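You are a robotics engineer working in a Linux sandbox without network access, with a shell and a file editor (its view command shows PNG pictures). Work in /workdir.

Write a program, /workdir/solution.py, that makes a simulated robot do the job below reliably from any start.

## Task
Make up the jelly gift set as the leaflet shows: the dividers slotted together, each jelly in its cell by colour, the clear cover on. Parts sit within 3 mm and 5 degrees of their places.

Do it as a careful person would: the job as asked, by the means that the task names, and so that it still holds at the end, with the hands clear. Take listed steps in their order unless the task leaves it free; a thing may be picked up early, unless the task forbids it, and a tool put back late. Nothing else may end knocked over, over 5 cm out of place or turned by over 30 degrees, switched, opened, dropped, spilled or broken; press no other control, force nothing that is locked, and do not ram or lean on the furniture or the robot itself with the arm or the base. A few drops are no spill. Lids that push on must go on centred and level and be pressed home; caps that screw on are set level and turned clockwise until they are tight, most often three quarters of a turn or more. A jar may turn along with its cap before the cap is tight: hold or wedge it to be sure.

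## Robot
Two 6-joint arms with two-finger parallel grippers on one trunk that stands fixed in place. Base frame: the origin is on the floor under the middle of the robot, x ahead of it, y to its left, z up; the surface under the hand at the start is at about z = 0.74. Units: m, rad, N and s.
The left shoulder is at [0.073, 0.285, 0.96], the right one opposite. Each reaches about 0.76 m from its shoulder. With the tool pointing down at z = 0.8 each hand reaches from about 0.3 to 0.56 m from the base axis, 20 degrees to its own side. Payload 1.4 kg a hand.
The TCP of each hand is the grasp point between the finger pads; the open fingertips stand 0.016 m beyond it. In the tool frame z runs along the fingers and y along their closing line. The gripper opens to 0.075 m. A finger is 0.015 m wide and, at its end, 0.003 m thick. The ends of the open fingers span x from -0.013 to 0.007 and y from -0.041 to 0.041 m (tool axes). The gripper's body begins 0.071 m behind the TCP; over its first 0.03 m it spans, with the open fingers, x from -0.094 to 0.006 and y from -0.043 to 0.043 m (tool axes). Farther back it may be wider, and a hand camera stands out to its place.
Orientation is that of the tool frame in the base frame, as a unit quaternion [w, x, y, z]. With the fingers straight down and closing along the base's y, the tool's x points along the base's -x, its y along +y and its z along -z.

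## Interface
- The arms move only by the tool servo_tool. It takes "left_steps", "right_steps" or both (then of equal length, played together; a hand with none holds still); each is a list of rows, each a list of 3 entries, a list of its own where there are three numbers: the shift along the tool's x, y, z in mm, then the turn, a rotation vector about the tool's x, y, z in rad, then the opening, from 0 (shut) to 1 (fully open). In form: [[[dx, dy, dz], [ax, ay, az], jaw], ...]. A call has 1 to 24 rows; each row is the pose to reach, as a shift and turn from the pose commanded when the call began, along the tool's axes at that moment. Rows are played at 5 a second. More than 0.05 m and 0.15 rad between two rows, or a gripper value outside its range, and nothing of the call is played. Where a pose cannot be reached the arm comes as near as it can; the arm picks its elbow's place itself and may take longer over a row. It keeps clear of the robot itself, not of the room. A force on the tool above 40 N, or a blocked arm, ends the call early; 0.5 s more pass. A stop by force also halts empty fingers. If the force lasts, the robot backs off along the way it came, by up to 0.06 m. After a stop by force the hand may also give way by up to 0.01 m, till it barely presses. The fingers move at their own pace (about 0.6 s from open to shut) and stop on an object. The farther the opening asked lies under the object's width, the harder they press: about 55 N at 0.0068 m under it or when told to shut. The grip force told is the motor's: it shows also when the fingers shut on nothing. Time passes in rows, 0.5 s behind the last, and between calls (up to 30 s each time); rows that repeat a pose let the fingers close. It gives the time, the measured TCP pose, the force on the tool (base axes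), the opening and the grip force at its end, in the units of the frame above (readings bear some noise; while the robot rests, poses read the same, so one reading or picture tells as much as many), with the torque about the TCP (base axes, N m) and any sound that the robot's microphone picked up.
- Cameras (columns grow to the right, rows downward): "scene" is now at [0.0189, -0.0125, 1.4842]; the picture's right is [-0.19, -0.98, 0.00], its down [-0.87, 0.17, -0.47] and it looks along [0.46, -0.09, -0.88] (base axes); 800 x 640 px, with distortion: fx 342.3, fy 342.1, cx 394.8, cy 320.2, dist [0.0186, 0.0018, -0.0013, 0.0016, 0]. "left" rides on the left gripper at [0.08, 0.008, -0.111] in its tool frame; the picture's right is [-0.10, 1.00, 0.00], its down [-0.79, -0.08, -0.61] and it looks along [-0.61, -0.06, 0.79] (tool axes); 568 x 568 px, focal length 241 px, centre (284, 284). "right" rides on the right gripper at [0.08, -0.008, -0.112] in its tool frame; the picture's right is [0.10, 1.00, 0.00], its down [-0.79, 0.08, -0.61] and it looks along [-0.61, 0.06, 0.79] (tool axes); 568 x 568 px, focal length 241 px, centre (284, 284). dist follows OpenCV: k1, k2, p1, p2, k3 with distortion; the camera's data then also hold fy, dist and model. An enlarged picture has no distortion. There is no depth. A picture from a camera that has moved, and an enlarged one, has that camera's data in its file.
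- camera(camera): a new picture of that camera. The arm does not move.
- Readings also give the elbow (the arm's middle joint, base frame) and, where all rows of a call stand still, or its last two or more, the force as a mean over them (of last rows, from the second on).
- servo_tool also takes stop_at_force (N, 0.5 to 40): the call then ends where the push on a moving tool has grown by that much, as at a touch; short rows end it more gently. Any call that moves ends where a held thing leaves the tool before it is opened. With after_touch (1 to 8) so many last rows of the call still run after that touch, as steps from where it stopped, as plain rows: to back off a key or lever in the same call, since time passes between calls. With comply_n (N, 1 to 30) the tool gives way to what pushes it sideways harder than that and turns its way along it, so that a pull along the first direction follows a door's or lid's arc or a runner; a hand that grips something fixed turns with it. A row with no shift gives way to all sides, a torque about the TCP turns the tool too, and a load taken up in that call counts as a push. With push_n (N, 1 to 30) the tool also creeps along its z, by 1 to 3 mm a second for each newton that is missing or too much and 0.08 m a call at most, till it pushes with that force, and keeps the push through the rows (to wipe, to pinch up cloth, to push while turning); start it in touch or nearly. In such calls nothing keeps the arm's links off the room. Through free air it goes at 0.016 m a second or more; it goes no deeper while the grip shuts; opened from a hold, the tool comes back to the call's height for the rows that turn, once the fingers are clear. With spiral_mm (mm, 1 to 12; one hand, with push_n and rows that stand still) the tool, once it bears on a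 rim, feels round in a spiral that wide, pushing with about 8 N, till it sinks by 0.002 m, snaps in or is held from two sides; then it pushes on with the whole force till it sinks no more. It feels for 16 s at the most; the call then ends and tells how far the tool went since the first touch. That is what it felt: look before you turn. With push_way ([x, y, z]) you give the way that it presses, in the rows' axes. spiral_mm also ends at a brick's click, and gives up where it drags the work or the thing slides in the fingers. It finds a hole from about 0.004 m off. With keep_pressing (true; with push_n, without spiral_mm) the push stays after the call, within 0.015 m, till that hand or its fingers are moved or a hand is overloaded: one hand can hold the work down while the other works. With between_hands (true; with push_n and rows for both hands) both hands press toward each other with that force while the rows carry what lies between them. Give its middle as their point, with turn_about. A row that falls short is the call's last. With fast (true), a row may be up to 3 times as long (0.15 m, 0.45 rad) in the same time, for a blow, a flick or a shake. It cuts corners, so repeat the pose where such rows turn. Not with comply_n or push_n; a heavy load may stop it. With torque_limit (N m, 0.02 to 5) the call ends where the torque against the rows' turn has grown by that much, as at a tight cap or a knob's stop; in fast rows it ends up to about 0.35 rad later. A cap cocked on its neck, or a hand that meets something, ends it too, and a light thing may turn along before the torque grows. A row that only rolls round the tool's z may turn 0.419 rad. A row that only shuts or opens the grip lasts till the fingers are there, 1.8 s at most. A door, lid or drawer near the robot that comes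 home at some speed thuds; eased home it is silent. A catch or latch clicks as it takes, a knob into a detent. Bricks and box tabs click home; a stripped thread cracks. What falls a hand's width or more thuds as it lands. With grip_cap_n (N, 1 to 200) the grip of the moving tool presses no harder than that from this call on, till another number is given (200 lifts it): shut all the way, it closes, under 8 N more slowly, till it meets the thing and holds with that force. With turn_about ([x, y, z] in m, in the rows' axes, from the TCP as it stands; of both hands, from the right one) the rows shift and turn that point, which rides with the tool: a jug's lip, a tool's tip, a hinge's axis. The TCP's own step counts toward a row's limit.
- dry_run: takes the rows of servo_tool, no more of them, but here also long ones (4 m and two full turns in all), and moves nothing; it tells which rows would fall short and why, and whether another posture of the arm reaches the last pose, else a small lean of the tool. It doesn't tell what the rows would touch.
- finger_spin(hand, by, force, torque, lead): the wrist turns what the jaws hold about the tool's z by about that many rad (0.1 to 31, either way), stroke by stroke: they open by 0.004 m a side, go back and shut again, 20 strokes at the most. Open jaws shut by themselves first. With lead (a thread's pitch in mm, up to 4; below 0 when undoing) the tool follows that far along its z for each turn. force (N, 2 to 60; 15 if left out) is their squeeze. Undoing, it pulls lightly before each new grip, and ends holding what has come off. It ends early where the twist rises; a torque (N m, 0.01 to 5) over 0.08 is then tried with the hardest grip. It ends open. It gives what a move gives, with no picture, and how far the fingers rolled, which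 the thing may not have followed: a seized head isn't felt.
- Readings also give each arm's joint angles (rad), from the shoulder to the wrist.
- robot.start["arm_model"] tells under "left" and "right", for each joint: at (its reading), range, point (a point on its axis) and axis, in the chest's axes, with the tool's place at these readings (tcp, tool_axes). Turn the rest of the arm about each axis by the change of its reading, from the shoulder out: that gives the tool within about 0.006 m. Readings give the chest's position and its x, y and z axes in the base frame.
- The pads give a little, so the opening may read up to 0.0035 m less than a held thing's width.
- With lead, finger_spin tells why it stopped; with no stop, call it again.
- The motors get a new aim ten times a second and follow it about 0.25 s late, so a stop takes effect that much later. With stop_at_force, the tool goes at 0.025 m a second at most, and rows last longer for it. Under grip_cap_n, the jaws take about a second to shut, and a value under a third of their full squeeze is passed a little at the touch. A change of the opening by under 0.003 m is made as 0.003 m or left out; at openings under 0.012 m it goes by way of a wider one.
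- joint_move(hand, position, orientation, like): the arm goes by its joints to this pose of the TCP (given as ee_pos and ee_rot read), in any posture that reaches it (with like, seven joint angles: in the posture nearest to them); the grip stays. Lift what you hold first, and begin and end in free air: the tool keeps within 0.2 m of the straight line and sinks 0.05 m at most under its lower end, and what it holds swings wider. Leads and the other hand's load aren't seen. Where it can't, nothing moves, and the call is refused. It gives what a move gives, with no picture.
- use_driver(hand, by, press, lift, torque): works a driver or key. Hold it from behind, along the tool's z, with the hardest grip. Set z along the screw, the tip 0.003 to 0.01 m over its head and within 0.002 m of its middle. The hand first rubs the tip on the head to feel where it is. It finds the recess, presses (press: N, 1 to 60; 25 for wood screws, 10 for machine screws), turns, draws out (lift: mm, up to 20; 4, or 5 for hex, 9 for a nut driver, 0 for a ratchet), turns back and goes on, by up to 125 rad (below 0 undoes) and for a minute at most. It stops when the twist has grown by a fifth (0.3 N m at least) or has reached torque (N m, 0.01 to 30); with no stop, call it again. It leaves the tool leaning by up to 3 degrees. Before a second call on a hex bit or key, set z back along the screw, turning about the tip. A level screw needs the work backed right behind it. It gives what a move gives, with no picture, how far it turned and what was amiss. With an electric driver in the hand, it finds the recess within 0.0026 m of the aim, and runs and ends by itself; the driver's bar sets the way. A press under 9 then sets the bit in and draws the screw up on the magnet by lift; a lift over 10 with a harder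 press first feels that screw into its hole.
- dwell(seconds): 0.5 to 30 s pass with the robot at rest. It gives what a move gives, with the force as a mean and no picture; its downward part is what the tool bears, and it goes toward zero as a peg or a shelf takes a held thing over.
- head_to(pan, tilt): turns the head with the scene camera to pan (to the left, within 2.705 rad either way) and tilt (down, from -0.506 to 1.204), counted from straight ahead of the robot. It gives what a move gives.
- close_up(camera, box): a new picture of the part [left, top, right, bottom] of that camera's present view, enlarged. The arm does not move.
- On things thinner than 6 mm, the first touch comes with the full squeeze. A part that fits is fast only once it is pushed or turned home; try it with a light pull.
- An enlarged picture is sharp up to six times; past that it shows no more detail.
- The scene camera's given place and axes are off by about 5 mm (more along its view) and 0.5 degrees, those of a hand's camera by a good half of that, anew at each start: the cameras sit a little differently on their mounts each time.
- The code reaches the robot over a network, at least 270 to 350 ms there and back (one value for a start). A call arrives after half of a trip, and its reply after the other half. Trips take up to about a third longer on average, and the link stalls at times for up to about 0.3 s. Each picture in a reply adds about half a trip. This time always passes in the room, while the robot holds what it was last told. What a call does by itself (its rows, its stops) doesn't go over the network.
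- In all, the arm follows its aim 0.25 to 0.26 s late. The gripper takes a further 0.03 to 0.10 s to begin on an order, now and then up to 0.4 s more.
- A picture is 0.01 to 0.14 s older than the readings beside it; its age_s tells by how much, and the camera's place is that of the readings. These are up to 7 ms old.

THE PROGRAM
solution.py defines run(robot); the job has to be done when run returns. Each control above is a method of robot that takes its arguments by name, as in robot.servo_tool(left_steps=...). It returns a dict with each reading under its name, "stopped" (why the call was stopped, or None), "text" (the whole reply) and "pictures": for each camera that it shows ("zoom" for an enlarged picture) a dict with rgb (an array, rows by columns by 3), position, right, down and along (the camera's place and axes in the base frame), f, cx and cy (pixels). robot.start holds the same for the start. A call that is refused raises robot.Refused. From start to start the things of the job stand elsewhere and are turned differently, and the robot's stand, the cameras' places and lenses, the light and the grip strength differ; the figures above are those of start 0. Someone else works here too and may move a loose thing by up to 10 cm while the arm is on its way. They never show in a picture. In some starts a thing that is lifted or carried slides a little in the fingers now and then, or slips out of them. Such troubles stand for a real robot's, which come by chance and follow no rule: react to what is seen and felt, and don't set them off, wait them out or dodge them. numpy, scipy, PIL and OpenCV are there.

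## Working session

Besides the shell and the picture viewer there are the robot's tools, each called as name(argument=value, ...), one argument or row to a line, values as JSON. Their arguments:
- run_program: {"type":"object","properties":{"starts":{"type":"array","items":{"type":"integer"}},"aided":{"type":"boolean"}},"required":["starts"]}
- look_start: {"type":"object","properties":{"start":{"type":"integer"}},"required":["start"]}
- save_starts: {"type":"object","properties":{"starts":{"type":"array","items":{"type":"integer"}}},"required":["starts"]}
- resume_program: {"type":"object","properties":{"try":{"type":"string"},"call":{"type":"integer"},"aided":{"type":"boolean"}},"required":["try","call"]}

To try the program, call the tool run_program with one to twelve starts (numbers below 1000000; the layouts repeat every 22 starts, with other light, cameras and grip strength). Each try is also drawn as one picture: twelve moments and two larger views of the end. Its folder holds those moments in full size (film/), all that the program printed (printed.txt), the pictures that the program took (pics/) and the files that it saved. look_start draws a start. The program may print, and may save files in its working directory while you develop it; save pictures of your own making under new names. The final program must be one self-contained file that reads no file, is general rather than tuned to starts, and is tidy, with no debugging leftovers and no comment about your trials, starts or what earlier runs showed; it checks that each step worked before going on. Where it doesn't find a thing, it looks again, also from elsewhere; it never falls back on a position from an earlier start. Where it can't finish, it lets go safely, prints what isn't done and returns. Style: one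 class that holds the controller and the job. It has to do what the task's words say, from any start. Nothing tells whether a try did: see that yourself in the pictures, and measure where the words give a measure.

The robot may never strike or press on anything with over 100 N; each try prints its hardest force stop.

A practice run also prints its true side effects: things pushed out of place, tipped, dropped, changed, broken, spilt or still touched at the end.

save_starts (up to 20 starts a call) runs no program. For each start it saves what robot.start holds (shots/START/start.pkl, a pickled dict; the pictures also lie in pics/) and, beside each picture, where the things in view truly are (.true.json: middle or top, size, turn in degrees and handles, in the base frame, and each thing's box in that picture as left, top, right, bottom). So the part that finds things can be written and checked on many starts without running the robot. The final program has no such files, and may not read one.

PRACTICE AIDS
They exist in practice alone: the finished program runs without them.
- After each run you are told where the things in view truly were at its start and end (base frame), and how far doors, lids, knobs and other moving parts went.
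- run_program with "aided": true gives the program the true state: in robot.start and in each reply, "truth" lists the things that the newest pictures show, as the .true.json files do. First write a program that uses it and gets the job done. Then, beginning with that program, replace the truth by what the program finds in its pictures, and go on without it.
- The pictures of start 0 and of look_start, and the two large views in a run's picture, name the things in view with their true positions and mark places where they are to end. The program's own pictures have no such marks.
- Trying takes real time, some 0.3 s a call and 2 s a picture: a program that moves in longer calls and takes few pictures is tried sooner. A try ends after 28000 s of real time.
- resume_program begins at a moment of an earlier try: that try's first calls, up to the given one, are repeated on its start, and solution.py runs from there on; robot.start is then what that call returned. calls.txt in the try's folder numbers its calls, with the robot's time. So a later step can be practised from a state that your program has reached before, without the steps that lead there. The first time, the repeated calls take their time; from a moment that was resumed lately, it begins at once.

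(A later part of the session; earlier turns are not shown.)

run_program(
  starts=[23,26,28,29,30,33,35],
  aided=true,
)

```text
start 23: the program ran to its end; ended at 1108 s after 631 calls; force stops 0; side effects: none; picture: runs/016_start23/film.png
truly, at the start (base frame, m): wooden gift tray middle [0.585, -0.025, 0.757], turned -86.0 degrees; long divider middle [0.362, -0.061, 0.762], turned -103.0 degrees; long divider middle [0.397, -0.069, 0.762], turned -103.0 degrees; short divider middle [0.346, 0.237, 0.762], turned -87.0 degrees; short divider middle [0.382, 0.239, 0.762], turned -87.0 degrees; short divider middle [0.417, 0.241, 0.762], turned -87.0 degrees; orange jelly middle [0.343, -0.314, 0.762], turned -106.0 degrees; purple jelly middle [0.401, -0.242, 0.762], turned -95.0 degrees; green jelly middle [0.605, -0.208, 0.762], turned -40.0 degrees; pink jelly middle [0.403, -0.393, 0.762], turned -84.0 degrees; yellow jelly middle [0.724, -0.37, 0.762], turned 83.0 degrees; red jelly middle [0.564, -0.304, 0.762], turned 120.0 degrees; red jelly middle [0.486, -0.468, 0.762], turned -80.0 degrees; yellow jelly middle [0.566, -0.395, 0.762], turned -102.0 degrees; pink jelly middle [0.467, -0.249, 0.762], turned -84.0 degrees; green jelly middle [0.411, -0.485, 0.762], turned -7.0 degrees
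truly, at the end (base frame, m): wooden gift tray middle [0.571, -0.019, 0.757], turned -80.0 degrees; long divider middle [0.598, -0.015, 0.76], turned -80.0 degrees; long divider middle [0.545, -0.024, 0.76], turned -80.0 degrees; short divider middle [0.562, 0.034, 0.76], turned 10.0 degrees; short divider middle [0.572, -0.02, 0.76], turned 10.0 degrees; short divider middle [0.581, -0.073, 0.76], turned -170.0 degrees; orange jelly middle [0.533, -0.108, 0.768], turned 23.0 degrees; purple jelly middle [0.621, 0.016, 0.768], turned -87.0 degrees; green jelly middle [0.63, -0.036, 0.768], turned 9.0 degrees; pink jelly middle [0.504, 0.05, 0.768], turned -73.0 degrees; yellow jelly middle [0.585, -0.099, 0.768], turned 139.0 degrees; red jelly middle [0.568, 0.006, 0.768], turned 176.0 degrees; red jelly middle [0.577, -0.047, 0.768], turned 29.0 degrees; yellow jelly middle [0.558, 0.059, 0.768], turned -53.0 degrees; pink jelly middle [0.639, -0.09, 0.768], turned 10.0 degrees; green jelly middle [0.514, -0.003, 0.768], turned 64.0 degrees
[301] the purple is not in the fingers
calls 631, 1106 s, cpu 163 s; found 21; misfits co0.16 sh0.12 sh0.08 sh0.13 lo0.14 lo0.07 or0.18 or0.35 pu0.23 pu0.32 gr0.22 gr0.16 pi0.33 pi0.36 ye0.52 ye0.40 re0.50 re0.41

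start 26: the program ran to its end; ended at 752 s after 419 calls; force stops 0; side effects: none; picture: runs/016_start26/film.png
truly, at the start (base frame, m): wooden gift tray middle [0.555, -0.066, 0.757], turned -94.0 degrees; long divider middle [0.375, -0.059, 0.762], turned -90.0 degrees; long divider middle [0.411, -0.059, 0.762], turned -90.0 degrees; short divider middle [0.351, 0.293, 0.762], turned -109.0 degrees; short divider middle [0.385, 0.281, 0.762], turned -109.0 degrees; short divider middle [0.419, 0.269, 0.762], turned -109.0 degrees; orange jelly middle [0.406, -0.318, 0.762], turned 105.0 degrees; purple jelly middle [0.4, -0.234, 0.762], turned -106.0 degrees; green jelly middle [0.572, -0.242, 0.762], turned -92.0 degrees; pink jelly middle [0.377, -0.402, 0.762], turned 108.0 degrees; yellow jelly middle [0.562, -0.492, 0.762], turned 145.0 degrees; red jelly middle [0.626, -0.36, 0.762], turned 99.0 degrees; red jelly middle [0.478, -0.504, 0.762], turned 49.0 degrees; yellow jelly middle [0.486, -0.411, 0.762], turned -92.0 degrees; pink jelly middle [0.482, -0.24, 0.762], turned -32.0 degrees; green jelly middle [0.394, -0.512, 0.762], turned 101.0 degrees
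truly, at the end (base frame, m): wooden gift tray middle [0.528, -0.039, 0.757], turned -92.0 degrees; long divider middle [0.556, -0.04, 0.76], turned -92.0 degrees; long divider middle [0.502, -0.038, 0.76], turned -92.0 degrees; short divider middle [0.531, 0.014, 0.76], turned 178.0 degrees; short divider middle [0.528, -0.039, 0.76], turned 178.0 degrees; short divider middle [0.526, -0.093, 0.76], turned 177.0 degrees; orange jelly middle [0.587, 0.038, 0.768], turned -147.0 degrees; purple jelly middle [0.4, -0.234, 0.762], turned -106.0 degrees; green jelly middle [0.572, -0.241, 0.762], turned -92.0 degrees; pink jelly middle [0.377, -0.402, 0.762], turned 108.0 degrees; yellow jelly middle [0.569, -0.231, 0.806], turned -170.0 degrees; red jelly middle [0.528, -0.067, 0.768], turned 147.0 degrees; red jelly middle [0.529, -0.013, 0.768], turned 120.0 degrees; yellow jelly middle [0.533, 0.041, 0.768], turned -14.0 degrees; pink jelly middle [0.579, -0.122, 0.768], turned 2.0 degrees; green jelly middle [0.581, -0.068, 0.768], turned 127.0 degrees
[374] the right arm was stopped on its way: stopped in row 10 (right hand): the held thing left the tool; the commanded pose is now the measured one
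[383] the yellow is not where it should be
[391] the yellow is not where it should be
[399] the yellow is not where it should be
[407] the yellow is not where it should be
[415] the yellow is not where it should be
calls 419, 751 s, cpu 103 s; found 21; misfits co105.47 sh0.10 sh0.05 sh0.07 lo0.10 lo0.07 or0.49 or118.88 pu0.24 pu61.64 gr0.11 gr57.64 pi0.13 pi115.02 ye0.46 ye49.59 re0.33 re0.29

start 28: the program ran to its end; ended at 587 s after 342 calls; force stops 0; side effects: taster wafers was pushed out of place; taster yokan was pushed out of place; gift grape is still touched; picture: runs/016_start28/film.png
truly, at the start (base frame, m): wooden gift tray middle [0.541, -0.028, 0.757], turned 169.0 degrees; long divider middle [0.29, -0.037, 0.762], turned -79.0 degrees; long divider middle [0.325, -0.03, 0.762], turned -79.0 degrees; short divider middle [0.299, 0.234, 0.762], turned -94.0 degrees; short divider middle [0.335, 0.231, 0.762], turned -94.0 degrees; short divider middle [0.37, 0.228, 0.762], turned -94.0 degrees; orange jelly middle [0.296, -0.31, 0.762], turned -92.0 degrees; purple jelly middle [0.339, -0.193, 0.762], turned -47.0 degrees; green jelly middle [0.645, -0.26, 0.762], turned -88.0 degrees; pink jelly middle [0.299, -0.412, 0.762], turned -106.0 degrees; yellow jelly middle [0.554, -0.437, 0.762], turned -127.0 degrees; red jelly middle [0.524, -0.198, 0.762], turned 87.0 degrees; red jelly middle [0.448, -0.471, 0.762], turned -52.0 degrees; yellow jelly middle [0.372, -0.373, 0.762], turned -63.0 degrees; pink jelly middle [0.519, -0.313, 0.762], turned -157.0 degrees; green jelly middle [0.33, -0.492, 0.762], turned -90.0 degrees
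truly, at the end (base frame, m): wooden gift tray middle [0.437, 0.435, 0.784], turned -173.0 degrees; long divider middle [0.44, 0.411, 0.794], turned -173.0 degrees; long divider middle [0.433, 0.462, 0.779], turned 7.0 degrees; short divider middle [0.49, 0.443, 0.786], turned -83.0 degrees; short divider middle [0.437, 0.437, 0.786], turned -83.0 degrees; short divider middle [0.383, 0.43, 0.786], turned -82.0 degrees; orange jelly middle [0.296, -0.31, 0.762], turned -92.0 degrees; purple jelly middle [0.404, 0.49, 0.777], turned 20.0 degrees; green jelly middle [0.645, -0.26, 0.762], turned -88.0 degrees; pink jelly middle [0.299, -0.412, 0.762], turned -106.0 degrees; yellow jelly middle [0.554, -0.437, 0.762], turned -127.0 degrees; red jelly middle [0.524, -0.198, 0.762], turned 87.0 degrees; red jelly middle [0.448, -0.471, 0.762], turned -52.0 degrees; yellow jelly middle [0.372, -0.373, 0.762], turned -63.0 degrees; pink jelly middle [0.509, 0.503, 0.798], turned 147.0 degrees; green jelly middle [0.457, 0.497, 0.777], turned -38.0 degrees
[222] the pink is not in the fingers
[294] the purple is not where it should be
[303] the purple is not where it should be
[320] the tray is not where it should be
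[329] the tray is not where it should be
[338] the tray is not where it should be
calls 342, 586 s, cpu 86 s; found 19; misfits co81.82 sh0.12 sh0.13 sh0.13 lo0.05 lo0.08 or289.09 or242.98 pu56.54 pu22.37 gr8.39 gr243.91 pi288.70 ye263.75 ye281.45 re311.04 re219.60

start 29: the program ran to its end; ended at 569 s after 305 calls; force stops 1, the hardest at 44 N; side effects: gift mandarin is still touched; picture: runs/016_start29/film.png
truly, at the start (base frame, m): wooden gift tray middle [0.518, -0.04, 0.757], turned -95.0 degrees; long divider middle [0.338, -0.04, 0.762], turned -80.0 degrees; long divider middle [0.373, -0.034, 0.762], turned -80.0 degrees; short divider middle [0.291, 0.232, 0.762], turned -88.0 degrees; short divider middle [0.327, 0.233, 0.762], turned -88.0 degrees; short divider middle [0.363, 0.235, 0.762], turned -88.0 degrees; orange jelly middle [0.298, -0.288, 0.762], turned -112.0 degrees; purple jelly middle [0.339, -0.195, 0.762], turned -100.0 degrees; green jelly middle [0.576, -0.248, 0.762], turned -35.0 degrees; pink jelly middle [0.302, -0.393, 0.762], turned -59.0 degrees; yellow jelly middle [0.511, -0.421, 0.762], turned -67.0 degrees; red jelly middle [0.59, -0.389, 0.762], turned 89.0 degrees; red jelly middle [0.436, -0.502, 0.762], turned -79.0 degrees; yellow jelly middle [0.435, -0.412, 0.762], turned -84.0 degrees; pink jelly middle [0.469, -0.233, 0.762], turned 149.0 degrees; green jelly middle [0.348, -0.464, 0.762], turned -80.0 degrees
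truly, at the end (base frame, m): wooden gift tray middle [0.53, -0.037, 0.757], turned -96.0 degrees; long divider middle [0.557, -0.04, 0.76], turned -96.0 degrees; long divider middle [0.503, -0.034, 0.76], turned -96.0 degrees; short divider middle [0.53, -0.037, 0.76], turned 174.0 degrees; short divider middle [0.535, 0.016, 0.76], turned -7.0 degrees; short divider middle [0.524, -0.091, 0.76], turned 173.0 degrees; orange jelly middle [0.293, 0.466, 0.854], turned -16.0 degrees; purple jelly middle [0.339, -0.195, 0.762], turned -100.0 degrees; green jelly middle [0.576, -0.248, 0.762], turned -35.0 degrees; pink jelly middle [0.302, -0.393, 0.762], turned -59.0 degrees; yellow jelly middle [0.511, -0.421, 0.762], turned -67.0 degrees; red jelly middle [0.59, -0.389, 0.762], turned 89.0 degrees; red jelly middle [0.436, -0.502, 0.762], turned -79.0 degrees; yellow jelly middle [0.435, -0.412, 0.762], turned -84.0 degrees; pink jelly middle [0.469, -0.233, 0.762], turned 149.0 degrees; green jelly middle [0.348, -0.464, 0.762], turned -80.0 degrees
[212] the left hand was stopped: stopped in row 17 (left hand): the force on the tool changed by as much as was asked; the commanded pose now lies on the row's line, as far along as the tool got
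[224] the left hand was stopped: stopped in row 16 (left hand): the force on the tool changed by as much as was asked; the commanded pose now lies on the row's line, as far along as the tool got
[252] the left hand was stopped: stopped in row 7 (left hand): the force on the tool passed its limit at 44 N (the readings are from after the stop); the commanded pose is now the measured one
[264] the left hand was stopped: stopped in row 14 (left hand): the force on the tool changed by as much as was asked; the commanded pose now lies on the row's line, as far along as the tool got
[284] the left hand was stopped: stopped in row 9 (left hand): the force on the tool changed by as much as was asked; the commanded pose now lies on the row's line, as far along as the tool got
[300] the left hand was stopped: stopped in row 10 (left hand): the force on the tool changed by as much as was asked; the commanded pose now lies on the row's line, as far along as the tool got
calls 305, 567 s, cpu 70 s; found 21; misfits co100.05 sh0.07 sh0.17 sh0.27 lo0.06 lo0.15 or139.78 or177.43 pu64.05 pu77.04 gr152.72 gr59.43 pi127.84 pi50.74 ye102.48 ye101.34 re149.30 re110.56

start 30: the program ran to its end; ended at 1093 s after 642 calls; force stops 0; side effects: none; picture: runs/016_start30/film.png
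truly, at the start (base frame, m): wooden gift tray middle [0.509, -0.125, 0.757], turned -3.0 degrees; long divider middle [0.295, -0.104, 0.762], turned -100.0 degrees; long divider middle [0.331, -0.11, 0.762], turned -100.0 degrees; short divider middle [0.291, 0.151, 0.762], turned -94.0 degrees; short divider middle [0.327, 0.148, 0.762], turned -94.0 degrees; short divider middle [0.363, 0.146, 0.762], turned -94.0 degrees; orange jelly middle [0.315, -0.365, 0.762], turned -31.0 degrees; purple jelly middle [0.334, -0.262, 0.762], turned -106.0 degrees; green jelly middle [0.5, -0.274, 0.762], turned -168.0 degrees; pink jelly middle [0.356, -0.482, 0.762], turned -64.0 degrees; yellow jelly middle [0.525, -0.472, 0.762], turned 130.0 degrees; red jelly middle [0.601, -0.325, 0.762], turned -61.0 degrees; red jelly middle [0.454, -0.518, 0.762], turned -179.0 degrees; yellow jelly middle [0.514, -0.387, 0.762], turned -82.0 degrees; pink jelly middle [0.406, -0.282, 0.762], turned -164.0 degrees; green jelly middle [0.332, -0.554, 0.762], turned 83.0 degrees
truly, at the end (base frame, m): wooden gift tray middle [0.515, -0.123, 0.757], turned -3.0 degrees; long divider middle [0.513, -0.15, 0.76], turned 177.0 degrees; long divider middle [0.517, -0.096, 0.76], turned 177.0 degrees; short divider middle [0.569, -0.127, 0.76], turned -93.0 degrees; short divider middle [0.515, -0.124, 0.76], turned -93.0 degrees; short divider middle [0.461, -0.121, 0.76], turned -93.0 degrees; orange jelly middle [0.436, -0.065, 0.768], turned -80.0 degrees; purple jelly middle [0.491, -0.068, 0.768], turned 77.0 degrees; green jelly middle [0.485, -0.175, 0.768], turned -131.0 degrees; pink jelly middle [0.43, -0.172, 0.768], turned -82.0 degrees; yellow jelly middle [0.434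, -0.12, 0.768], turned -166.0 degrees; red jelly middle [0.488, -0.122, 0.768], turned -19.0 degrees; red jelly middle [0.541, -0.124, 0.768], turned -108.0 degrees; yellow jelly middle [0.595, -0.128, 0.768], turned -25.0 degrees; pink jelly middle [0.599, -0.075, 0.768], turned -67.0 degrees; green jelly middle [0.545, -0.072, 0.768], turned -168.0 degrees
[262] the right hand was stopped: stopped in row 23 (right hand): the force on the tool changed by as much as was asked; the commanded pose now lies on the row's line, as far along as the tool got
[277] the right hand was stopped: stopped in row 13 (right hand): the force on the tool changed by as much as was asked; the commanded pose now lies on the row's line, as far along as the tool got
[541] the green is not in the fingers
calls 642, 1092 s, cpu 169 s; found 21; misfits co0.43 sh0.19 sh0.10 sh0.08 lo0.06 lo0.10 or0.23 or0.29 pu0.18 pu0.32 gr0.46 gr0.19 pi0.30 pi0.53 ye0.34 ye0.57 re0.45 re0.22

start 33: the program ran to its end; ended at 989 s after 561 calls; force stops 0; side effects: none; picture: runs/016_start33/film.png
truly, at the start (base frame, m): wooden gift tray middle [0.536, -0.053, 0.757], turned -18.0 degrees; long divider middle [0.304, -0.025, 0.762], turned -96.0 degrees; long divider middle [0.34, -0.029, 0.762], turned -96.0 degrees; short divider middle [0.283, 0.21, 0.762], turned -92.0 degrees; short divider middle [0.319, 0.209, 0.762], turned -92.0 degrees; short divider middle [0.355, 0.208, 0.762], turned -92.0 degrees; orange jelly middle [0.324, -0.318, 0.762], turned -82.0 degrees; purple jelly middle [0.322, -0.226, 0.762], turned -113.0 degrees; green jelly middle [0.608, -0.276, 0.762], turned 122.0 degrees; pink jelly middle [0.318, -0.424, 0.762], turned -94.0 degrees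; yellow jelly middle [0.684, -0.313, 0.762], turned 1.0 degrees; red jelly middle [0.532, -0.312, 0.762], turned -69.0 degrees; red jelly middle [0.457, -0.481, 0.762], turned -126.0 degrees; yellow jelly middle [0.456, -0.397, 0.762], turned -92.0 degrees; pink jelly middle [0.453, -0.239, 0.762], turned 0.0 degrees; green jelly middle [0.387, -0.419, 0.762], turned 92.0 degrees
truly, at the end (base frame, m): wooden gift tray middle [0.545, -0.051, 0.757], turned -18.0 degrees; long divider middle [0.537, -0.077, 0.76], turned 162.0 degrees; long divider middle [0.553, -0.025, 0.76], turned -18.0 degrees; short divider middle [0.596, -0.067, 0.76], turned -108.0 degrees; short divider middle [0.545, -0.051, 0.76], turned -108.0 degrees; short divider middle [0.493, -0.035, 0.76], turned -108.0 degrees; orange jelly middle [0.606, -0.128, 0.768], turned 20.0 degrees; purple jelly middle [0.554, -0.11, 0.768], turned -177.0 degrees; green jelly middle [0.587, -0.007, 0.768], turned 171.0 degrees; pink jelly middle [0.452, -0.079, 0.768], turned 35.0 degrees; yellow jelly middle [0.468, -0.027, 0.768], turned 28.0 degrees; red jelly middle [0.52, -0.043, 0.768], turned -42.0 degrees; red jelly middle [0.571, -0.059, 0.768], turned -62.0 degrees; yellow jelly middle [0.622, -0.077, 0.768], turned 2.0 degrees; pink jelly middle [0.638, -0.024, 0.768], turned 72.0 degrees; green jelly middle [0.503, -0.095, 0.768], turned -167.0 degrees
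[456] the green is not where it should be
calls 561, 988 s, cpu 146 s; found 21; misfits co0.19 sh0.12 sh0.15 sh0.13 lo0.07 lo0.08 or0.23 or0.17 pu0.45 pu0.17 gr0.22 gr0.26 pi0.25 pi0.34 ye0.28 ye0.19 re0.32 re0.27

start 35: the program ran to its end; ended at 1204 s after 738 calls; force stops 0; side effects: none; picture: runs/016_start35/film.png
truly, at the start (base frame, m): wooden gift tray middle [0.633, -0.082, 0.757], turned 90.0 degrees; long divider middle [0.42, -0.052, 0.762], turned -116.0 degrees; long divider middle [0.452, -0.068, 0.762], turned -116.0 degrees; short divider middle [0.349, 0.166, 0.762], turned -75.0 degrees; short divider middle [0.384, 0.175, 0.762], turned -75.0 degrees; short divider middle [0.419, 0.184, 0.762], turned -75.0 degrees; orange jelly middle [0.414, -0.365, 0.762], turned -73.0 degrees; purple jelly middle [0.386, -0.236, 0.762], turned -89.0 degrees; green jelly middle [0.66, -0.253, 0.762], turned 4.0 degrees; pink jelly middle [0.345, -0.385, 0.762], turned 169.0 degrees; yellow jelly middle [0.595, -0.475, 0.762], turned 64.0 degrees; red jelly middle [0.588, -0.288, 0.762], turned -101.0 degrees; red jelly middle [0.42, -0.467, 0.762], turned -28.0 degrees; yellow jelly middle [0.511, -0.503, 0.762], turned -103.0 degrees; pink jelly middle [0.503, -0.275, 0.762], turned -98.0 degrees; green jelly middle [0.441, -0.549, 0.762], turned 168.0 degrees
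truly, at the end (base frame, m): wooden gift tray middle [0.61, -0.058, 0.757], turned 67.0 degrees; long divider middle [0.585, -0.047, 0.76], turned -113.0 degrees; long divider middle [0.635, -0.068, 0.76], turned -113.0 degrees; short divider middle [0.61, -0.057, 0.76], turned 157.0 degrees; short divider middle [0.588, -0.107, 0.76], turned 157.0 degrees; short divider middle [0.632, -0.008, 0.76], turned -23.0 degrees; orange jelly middle [0.529, -0.111, 0.768], turned -43.0 degrees; purple jelly middle [0.55, -0.062, 0.768], turned -142.0 degrees; green jelly middle [0.572, -0.013, 0.768], turned 19.0 degrees; pink jelly middle [0.592, 0.038, 0.768], turned 138.0 degrees; yellow jelly middle [0.642, 0.016, 0.768], turned 110.0 degrees; red jelly middle [0.622, -0.034, 0.768], turned -80.0 degrees; red jelly middle [0.601, -0.083, 0.768], turned 68.0 degrees; yellow jelly middle [0.578, -0.132, 0.768], turned -59.0 degrees; pink jelly middle [0.629, -0.153, 0.768], turned -54.0 degrees; green jelly middle [0.65, -0.104, 0.768], turned -103.0 degrees
[558] no way to place the red
calls 738, 1203 s, cpu 197 s; found 21; misfits co0.16 sh0.11 sh0.10 sh0.12 lo0.13 lo0.09 or0.29 or0.34 pu0.37 pu0.28 gr0.24 gr0.47 pi0.17 pi0.37 ye0.20 ye0.37 re0.43 re0.34
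```

```bash
cd /workdir && ls && wc -l src/*.py && cat src/1_geometry.py src/2_models.py
```

```text
dev
pics
runs
shots
solution.py
src
start0
sv
v
  156 src/1_geometry.py
  126 src/2_models.py
  137 src/3_vision.py
   84 src/4_search.py
  104 src/5_planning.py
  198 src/6_filter.py
   87 src/7a_sensing.py
  124 src/7b_choosing.py
   86 src/8_moving.py
  161 src/9_job.py
 1263 total
"""Makes up the jelly gift set: five dividers, twelve jellies by colour, the clear cover.

Every part has a model of convex solids. Its edges are matched in the pictures, and one
Kalman filter keeps the parts' places together with the errors of the cameras and arms.
Units are m and rad, except for the models, which are given in mm.
"""
from functools import cache
from itertools import product
from types import SimpleNamespace as Record

import cv2
import numpy as np
from scipy import ndimage
from scipy.spatial import ConvexHull

TABLE = 0.74
SIDE = {"left": 1.0, "right": -1.0}


# ---------------------------------------------------------------- poses

def rotation(vector):
    return cv2.Rodrigues(np.asarray(vector, float))[0]


def rotation_vector(R):
    axis = np.array([R[2, 1] - R[1, 2], R[0, 2] - R[2, 0], R[1, 0] - R[0, 1]]) / 2
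    sine = np.linalg.norm(axis)
    if sine < 1e-6 and np.trace(R) < 0:
        return cv2.Rodrigues(R)[0].ravel()
    return axis * np.arctan2(sine, (np.trace(R) - 1) / 2) / max(sine, 1e-15)


def pose(position=(0, 0, 0), R=np.eye(3)):
    T = np.eye(4)
    T[:3, :3], T[:3, 3] = R, position
    return T


def upright(x, y, z=0.0, yaw=0.0):
    return pose((x, y, z), rotation((0, 0, yaw)))


def inverse(T):
    return pose(-T[:3, :3].T @ T[:3, 3], T[:3, :3].T)


def nudge(step):
    """The pose for a shift and a rotation vector."""
    return pose(step[:3], rotation(step[3:]))


def step_between(A, B):
    """The shift and rotation vector, in the axes of pose A, that lead to pose B."""
    D = inverse(A) @ B
    return np.r_[D[:3, 3], rotation_vector(D[:3, :3])]


def path_through(poses, pace):
    """Rows on straight lines from the first pose through the others, no more than pace apart."""
    rows = []
    for A, B in zip(poses, poses[1:]):
        step = step_between(A, B)
        count = int(max(np.linalg.norm(step[:3]) / pace, np.linalg.norm(step[3:]) / 0.13)) + 1
        rows += [A @ nudge(step * k / count) for k in range(1, count + 1)]
    return rows


def adjoint(T):
    """Carries a small step from the axes of pose T over to the axes that T is given in."""
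    A = np.zeros((6, 6))
    A[:3, :3] = A[3:, 3:] = T[:3, :3]
    A[:3, 3:] = np.cross(T[:3, 3], T[:3, :3].T).T
    return A


def moved(T, points):
    return np.asarray(points) @ T[:3, :3].T + T[:3, 3]


def raised(T, height):
    return pose((0, 0, height)) @ T


def yaw_of(T):
    return np.arctan2(T[1, 0], T[0, 0])


def lean_of(T):
    return np.arccos(np.clip(T[2, 2], -1, 1))


def wrapped(angle, period=2 * np.pi):
    return (angle + period / 2) % period - period / 2


def unit(vectors):
    return vectors / (np.linalg.norm(vectors, axis=-1, keepdims=True) + 1e-12)


def tool_pose(position, heading=0.0, tilt=0.0):
    """Fingers down, then tilted toward the heading; they close across the heading."""
    return pose(position, rotation((0, 0, heading)) @ rotation((0, np.pi - tilt, 0)))


# ---------------------------------------------------------------- the arms

JOINT_LOW = np.array([-2.58, -1.535, 0.42, -1.535, 0.035, -2.059])
JOINT_HIGH = np.array([3.01, 2.059, 3.054, 1.535, 3.106, 2.059])
UPPER_ARM, FOREARM, WRIST = 0.264, np.array([0.245, 0.0, 0.06]), 0.074
WRIST_IN_TOOL = np.array([-0.044, 0.0, -0.1663])
JOINT_AXES = (2, 1, 1, 1, 0, 2)


def shoulder(hand):
    return np.array([0.06, 0.3 * SIDE[hand], 0.96])


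def link_poses(hand, q):
    """The poses of the six links and of the tool, from the shoulder out."""
    side, right = SIDE[hand], np.pi / 2
    links = [pose(shoulder(hand), rotation((0, 0, -side * q[0])))]
    for offset, turn in (((0.02, 0, 0), (0, q[1], 0)),
                         ((0, 0, UPPER_ARM), (0, q[2] - right, 0)),
                         (FOREARM, (0, q[3] - right, 0)),
                         ((0, 0, -WRIST), (side * (q[4] - right), 0, 0)),
                         ((0, 0, 0), (0, 0, side * q[5])),
                         (WRIST_IN_TOOL, (0, np.pi, 0))):
        links.append(links[-1] @ pose(offset, rotation(turn)))
    return links


def joints_for(hand, T):
    """The joint angles for one tool pose or a stack of them; a stretched arm where out of reach."""
    side, R = SIDE[hand], T[..., :3, :3]
    x, y, z = np.moveaxis(T[..., :3, 3] + R @ WRIST_IN_TOOL - shoulder(hand), -1, 0)
    swing = np.arctan2(y, x)
    c, s = np.cos(swing)[..., None], np.sin(swing)[..., None]
    out, across = c * R[..., 0, :] + s * R[..., 1, :], c * R[..., 1, :] - s * R[..., 0, :]
    pitch = np.arctan2(out[..., 2], -R[..., 2, 2])
    reach, height = np.hypot(x, y) - 0.02 - WRIST * np.sin(pitch), z + WRIST * np.cos(pitch)
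    forearm = np.linalg.norm(FOREARM)
    cosine = (reach ** 2 + height ** 2 - UPPER_ARM ** 2 - forearm ** 2) / (2 * UPPER_ARM * forearm)
    bend = np.arccos(np.clip(cosine, -1, 1))
    lift = np.arctan2(reach, height) - np.arctan2(forearm * np.sin(bend), UPPER_ARM + forearm * np.cos(bend))
    elbow = bend + np.arctan2(FOREARM[2], FOREARM[0])
    return np.stack([-side * swing, lift, elbow, np.pi - pitch - lift - elbow,
                     np.pi / 2 + side * np.arcsin(np.clip(across[..., 2], -1, 1)),
                     side * np.arctan2(-across[..., 0], across[..., 1])], -1)


def joint_margin(q):
    """How far the joint nearest to its limit is from it; negative where out of reach."""
    return np.minimum(q - JOINT_LOW, JOINT_HIGH - q).min(-1)


# ---------------------------------------------------------------- models

TABLE_RGB = np.array([160.0, 153.0, 140.0])
WOOD, RACK_BROWN, DARK_GREY, RED_BROWN = (182, 156, 112), (108, 82, 54), (58, 55, 50), (108, 68, 43)
GLASS, RIBBON, GOLD, UNKNOWN = (110, 128, 124), (152, 51, 43), (170, 138, 70), (np.nan,) * 3
JELLY_RGB = {"orange": (189, 109, 26), "purple": (88, 53, 105), "green": (71, 140, 48),
             "pink": (196, 138, 144), "yellow": (192, 172, 26), "red": (154, 41, 39)}
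PATTERN = (("orange", "purple", "green", "pink"),
           ("yellow", "red", "red", "yellow"),
           ("pink", "green", "purple", "orange"))
PITCH, FLOOR, RACK_FLOOR, DIVIDER_HEIGHT, JELLY_HEIGHT = 0.054, 0.006, 0.008, 0.028, 0.044
DIVIDERS = ("long", "short")


def box(xs, ys, zs):
    return list(product(xs, ys, zs))


def prism(outline, ys):
    return [(x, y, z) for x, z in outline for y in ys]


def cone(radii, zs, sides=24):
    angles = np.arange(sides) * 2 * np.pi / sides
    return [(r * np.cos(a) / np.cos(np.pi / sides), r * np.sin(a) / np.cos(np.pi / sides), z)
            for r, z in zip(radii, zs) for a in angles]


def model(solids, spacing=4.0, y_spacing=None, blurred=0):
    """Joins convex solids, each (corners, colour), and spreads sample points over their edges.

    The first few solids may be blurred: they have a colour, but no outline to trust."""
    planes, colours, corners, points, tangents = [], [], [], [np.zeros((0, 3))], [np.zeros((0, 3))]
    for vertices, colour in solids:
        hull = ConvexHull(np.array(vertices, float))
        faces = hull.equations[np.unique(hull.equations.round(5), axis=0, return_index=True)[1]]
        planes.append(faces * [1, 1, 1, 1e-3])
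        colours.append(colour)
        corners.append(hull.points * 1e-3)
        if colour is UNKNOWN or len(planes) <= blurred:
            continue
        on_face = abs(hull.points @ faces[:, :3].T + faces[:, 3]) < 1e-4
        for i, j in zip(*np.nonzero(np.triu(on_face.astype(int) @ on_face.T >= 2, 1))):
            edge = hull.points[j] - hull.points[i]
            count = int(np.linalg.norm(edge / (spacing, y_spacing or spacing, spacing)) + 0.6)
            points.append(hull.points[i] + np.outer(np.arange(count) + 0.5, edge) / max(count, 1))
            tangents.append(np.tile(unit(edge), (count, 1)))
    sizes = [len(p) for p in planes]
    low, high = np.vstack(corners).min(0), np.vstack(corners).max(0)
    return Record(planes=np.vstack(planes), first=np.cumsum([0] + sizes[:-1]), corners=corners,
                  owner=np.repeat(np.arange(len(sizes)), sizes), colours=np.array(colours, float),
                  clear=np.array([colour is GLASS for colour in colours]),
                  points=np.vstack(points) * 1e-3, tangents=np.vstack(tangents),
                  low=low, high=high, middle=(low + high) / 2, radius=np.linalg.norm(high - low) / 2)


def tray_model():
    solids = [box((-119.5, 119.5), (-92.5, 92.5), (0, 6))]
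    section = ((109.5, 6), (109.5, 34), (111.6, 34), (113.6, 31), (113.6, 6))
    for quarter in range(4):
        inset, trim, grooves = (27, 0, (-54, 0, 54)) if quarter % 2 else (0, 27, (-27, 27))
        wall = [[(x, end * (x - trim), z) for x, z in section for end in (-1, 1)]]
        for a, b in zip((None, *grooves), (*grooves, None)):
            wall.append([(x, y, z) for x in (106.5, 109.5) for gap, z in ((2, 6), (2, 32), (3.7, 34))
                         for y in (trim - 106.5 if a is None else a + gap, 106.5 - trim if b is None else b - gap)])
        solids += [moved(upright(0, 0, 0, quarter * np.pi / 2) @ pose((-inset, 0, 0)), piece) for piece in wall]
    return model([(piece, WOOD) for piece in solids], 6.0)


def divider_model(half, slots, slots_up, colour):
    outlines = [[(end * x, z) for end in (-1, 1) for x, z in ((half - 2, 0), (half, 2), (half, 14))]]
    for a, b in zip((-half, *np.add(slots, 2)), (*np.subtract(slots, 2), half)):
        outlines.append([(a, 14), (a, 26), (a + 2, 28), (b - 2, 28), (b, 26), (b, 14)])
    return model([(prism([(x, z if slots_up else 28 - z) for x, z in outline], (-1.5, 1.5)), colour)
                  for outline in outlines], y_spacing=1.0)


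def jelly_model(rgb):
    """The translucent cup, the lid's pale rim, the lid and its printed ring."""
    pale = 0.5 * np.array(rgb) + 0.5 * np.array((205, 195, 178))
    return model([(cone((17, 21), (0, 42.8), 16), rgb), (cone((22.5, 22.5), (42.8, 44)), pale),
                  (cone((22.4, 22.4), (44, 44.02)), rgb), (cone((13.75, 13.75), (44.02, 44.04)), pale),
                  (cone((11.75, 11.75), (44.04, 44.06)), rgb)], 5.0, blurred=1)


def cover_model():
    bow = [prism(((0, 51.6), (end * 17.7, 51.6), (end * 23.2, 70.6), (0, 67.6)), (-6.7, 6.7)) for end in (-1, 1)]
    ribbon = [box((-7, 7), (-90.5, 90.5), (51.6, 51.9))]
    ribbon += [box((-7, 7), (90.2 * end, 90.5 * end), (0, 51.6)) for end in (-1, 1)]
    return model([(box((-117.3, 117.3), (-90.2, 90.2), (0, 51.6)), GLASS),
                  *((piece, RIBBON) for piece in ribbon), *((piece, GOLD) for piece in bow)], 5.0)


def fingertips_model():
    """The fully open fingers, of which the tips and the inner edges are matched."""
    tip = [(x, y, z) for xs, ys, z in (((6, -6.6), (0, 2.8), 16), ((6, -16.5), (0, 5.35), 2)) for x in xs for y in ys]
    blade = prism(((6, 2), (-16.5, 2), (-42.7, -35), (6, -35)), (0, 1))
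    rest = box((-15, 8), (1, 8), (3,)) + box((-70, 8), (1, 30), (-60,))
    return model([((np.array(piece) + (0, 37.5, 0)) * (1, side, 1), colour) for side in (-1, 1)
                  for piece, colour in ((tip, DARK_GREY), (blade, DARK_GREY), (rest, UNKNOWN))], 1.5)


SHAPES = {"tray": tray_model(), "cover": cover_model(), "fingertips": fingertips_model(),
          "long": divider_model(109, (-54, 0, 54), True, DARK_GREY),
          "short": divider_model(82, (-27, 27), False, RED_BROWN),
          "long rack": model([(box((-60, 60), (-34, 34), (0, 15)), RACK_BROWN)], 6.0),
          "short rack": model([(box((-60, 60), (-52, 52), (0, 15)), RACK_BROWN)], 6.0),
          **{colour: jelly_model(rgb) for colour, rgb in JELLY_RGB.items()}}
FINGER = np.array([(-6.6, 0, 16), (6, 0, 16), (-6.6, 3, 16), (6, 3, 16), (6, 7, -5), (-22, 3, -5),
                   (6, 0, -63), (6, 27, -63), (-80, 0, -63), (-80, 27, -63)])


@cache
def gripper_model(width):
    """The gripper as something that hides the view, a little larger than it is."""
    finger = np.vstack([FINGER + offset for offset in box((-2, 2), (-1.5, 2), (0, 2))]) + (0, 500 * width, 0)
    solids = (finger, finger * (1, -1, 1), box((-96, 12), (-52, 52), (-110, -58)), box((-80, -8), (-36, 36), (-200, -110)))
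    return model([(solid, UNKNOWN) for solid in solids])


ARM_LINKS = {1: model([(box((-55, 55), (-55, 55), (-50, 310)), UNKNOWN)]),
             2: model([(box((-45, 285), (-50, 50), (-40, 110)), UNKNOWN)]),
             3: model([(box((-45, 45), (-50, 50), (-110, 40)), UNKNOWN)]),
             6: model([(box((-10, 80), (-13, 13), (-132, -116)), UNKNOWN), (box((70, 106), (-22, 22), (-140, -104)), UNKNOWN)])}
```

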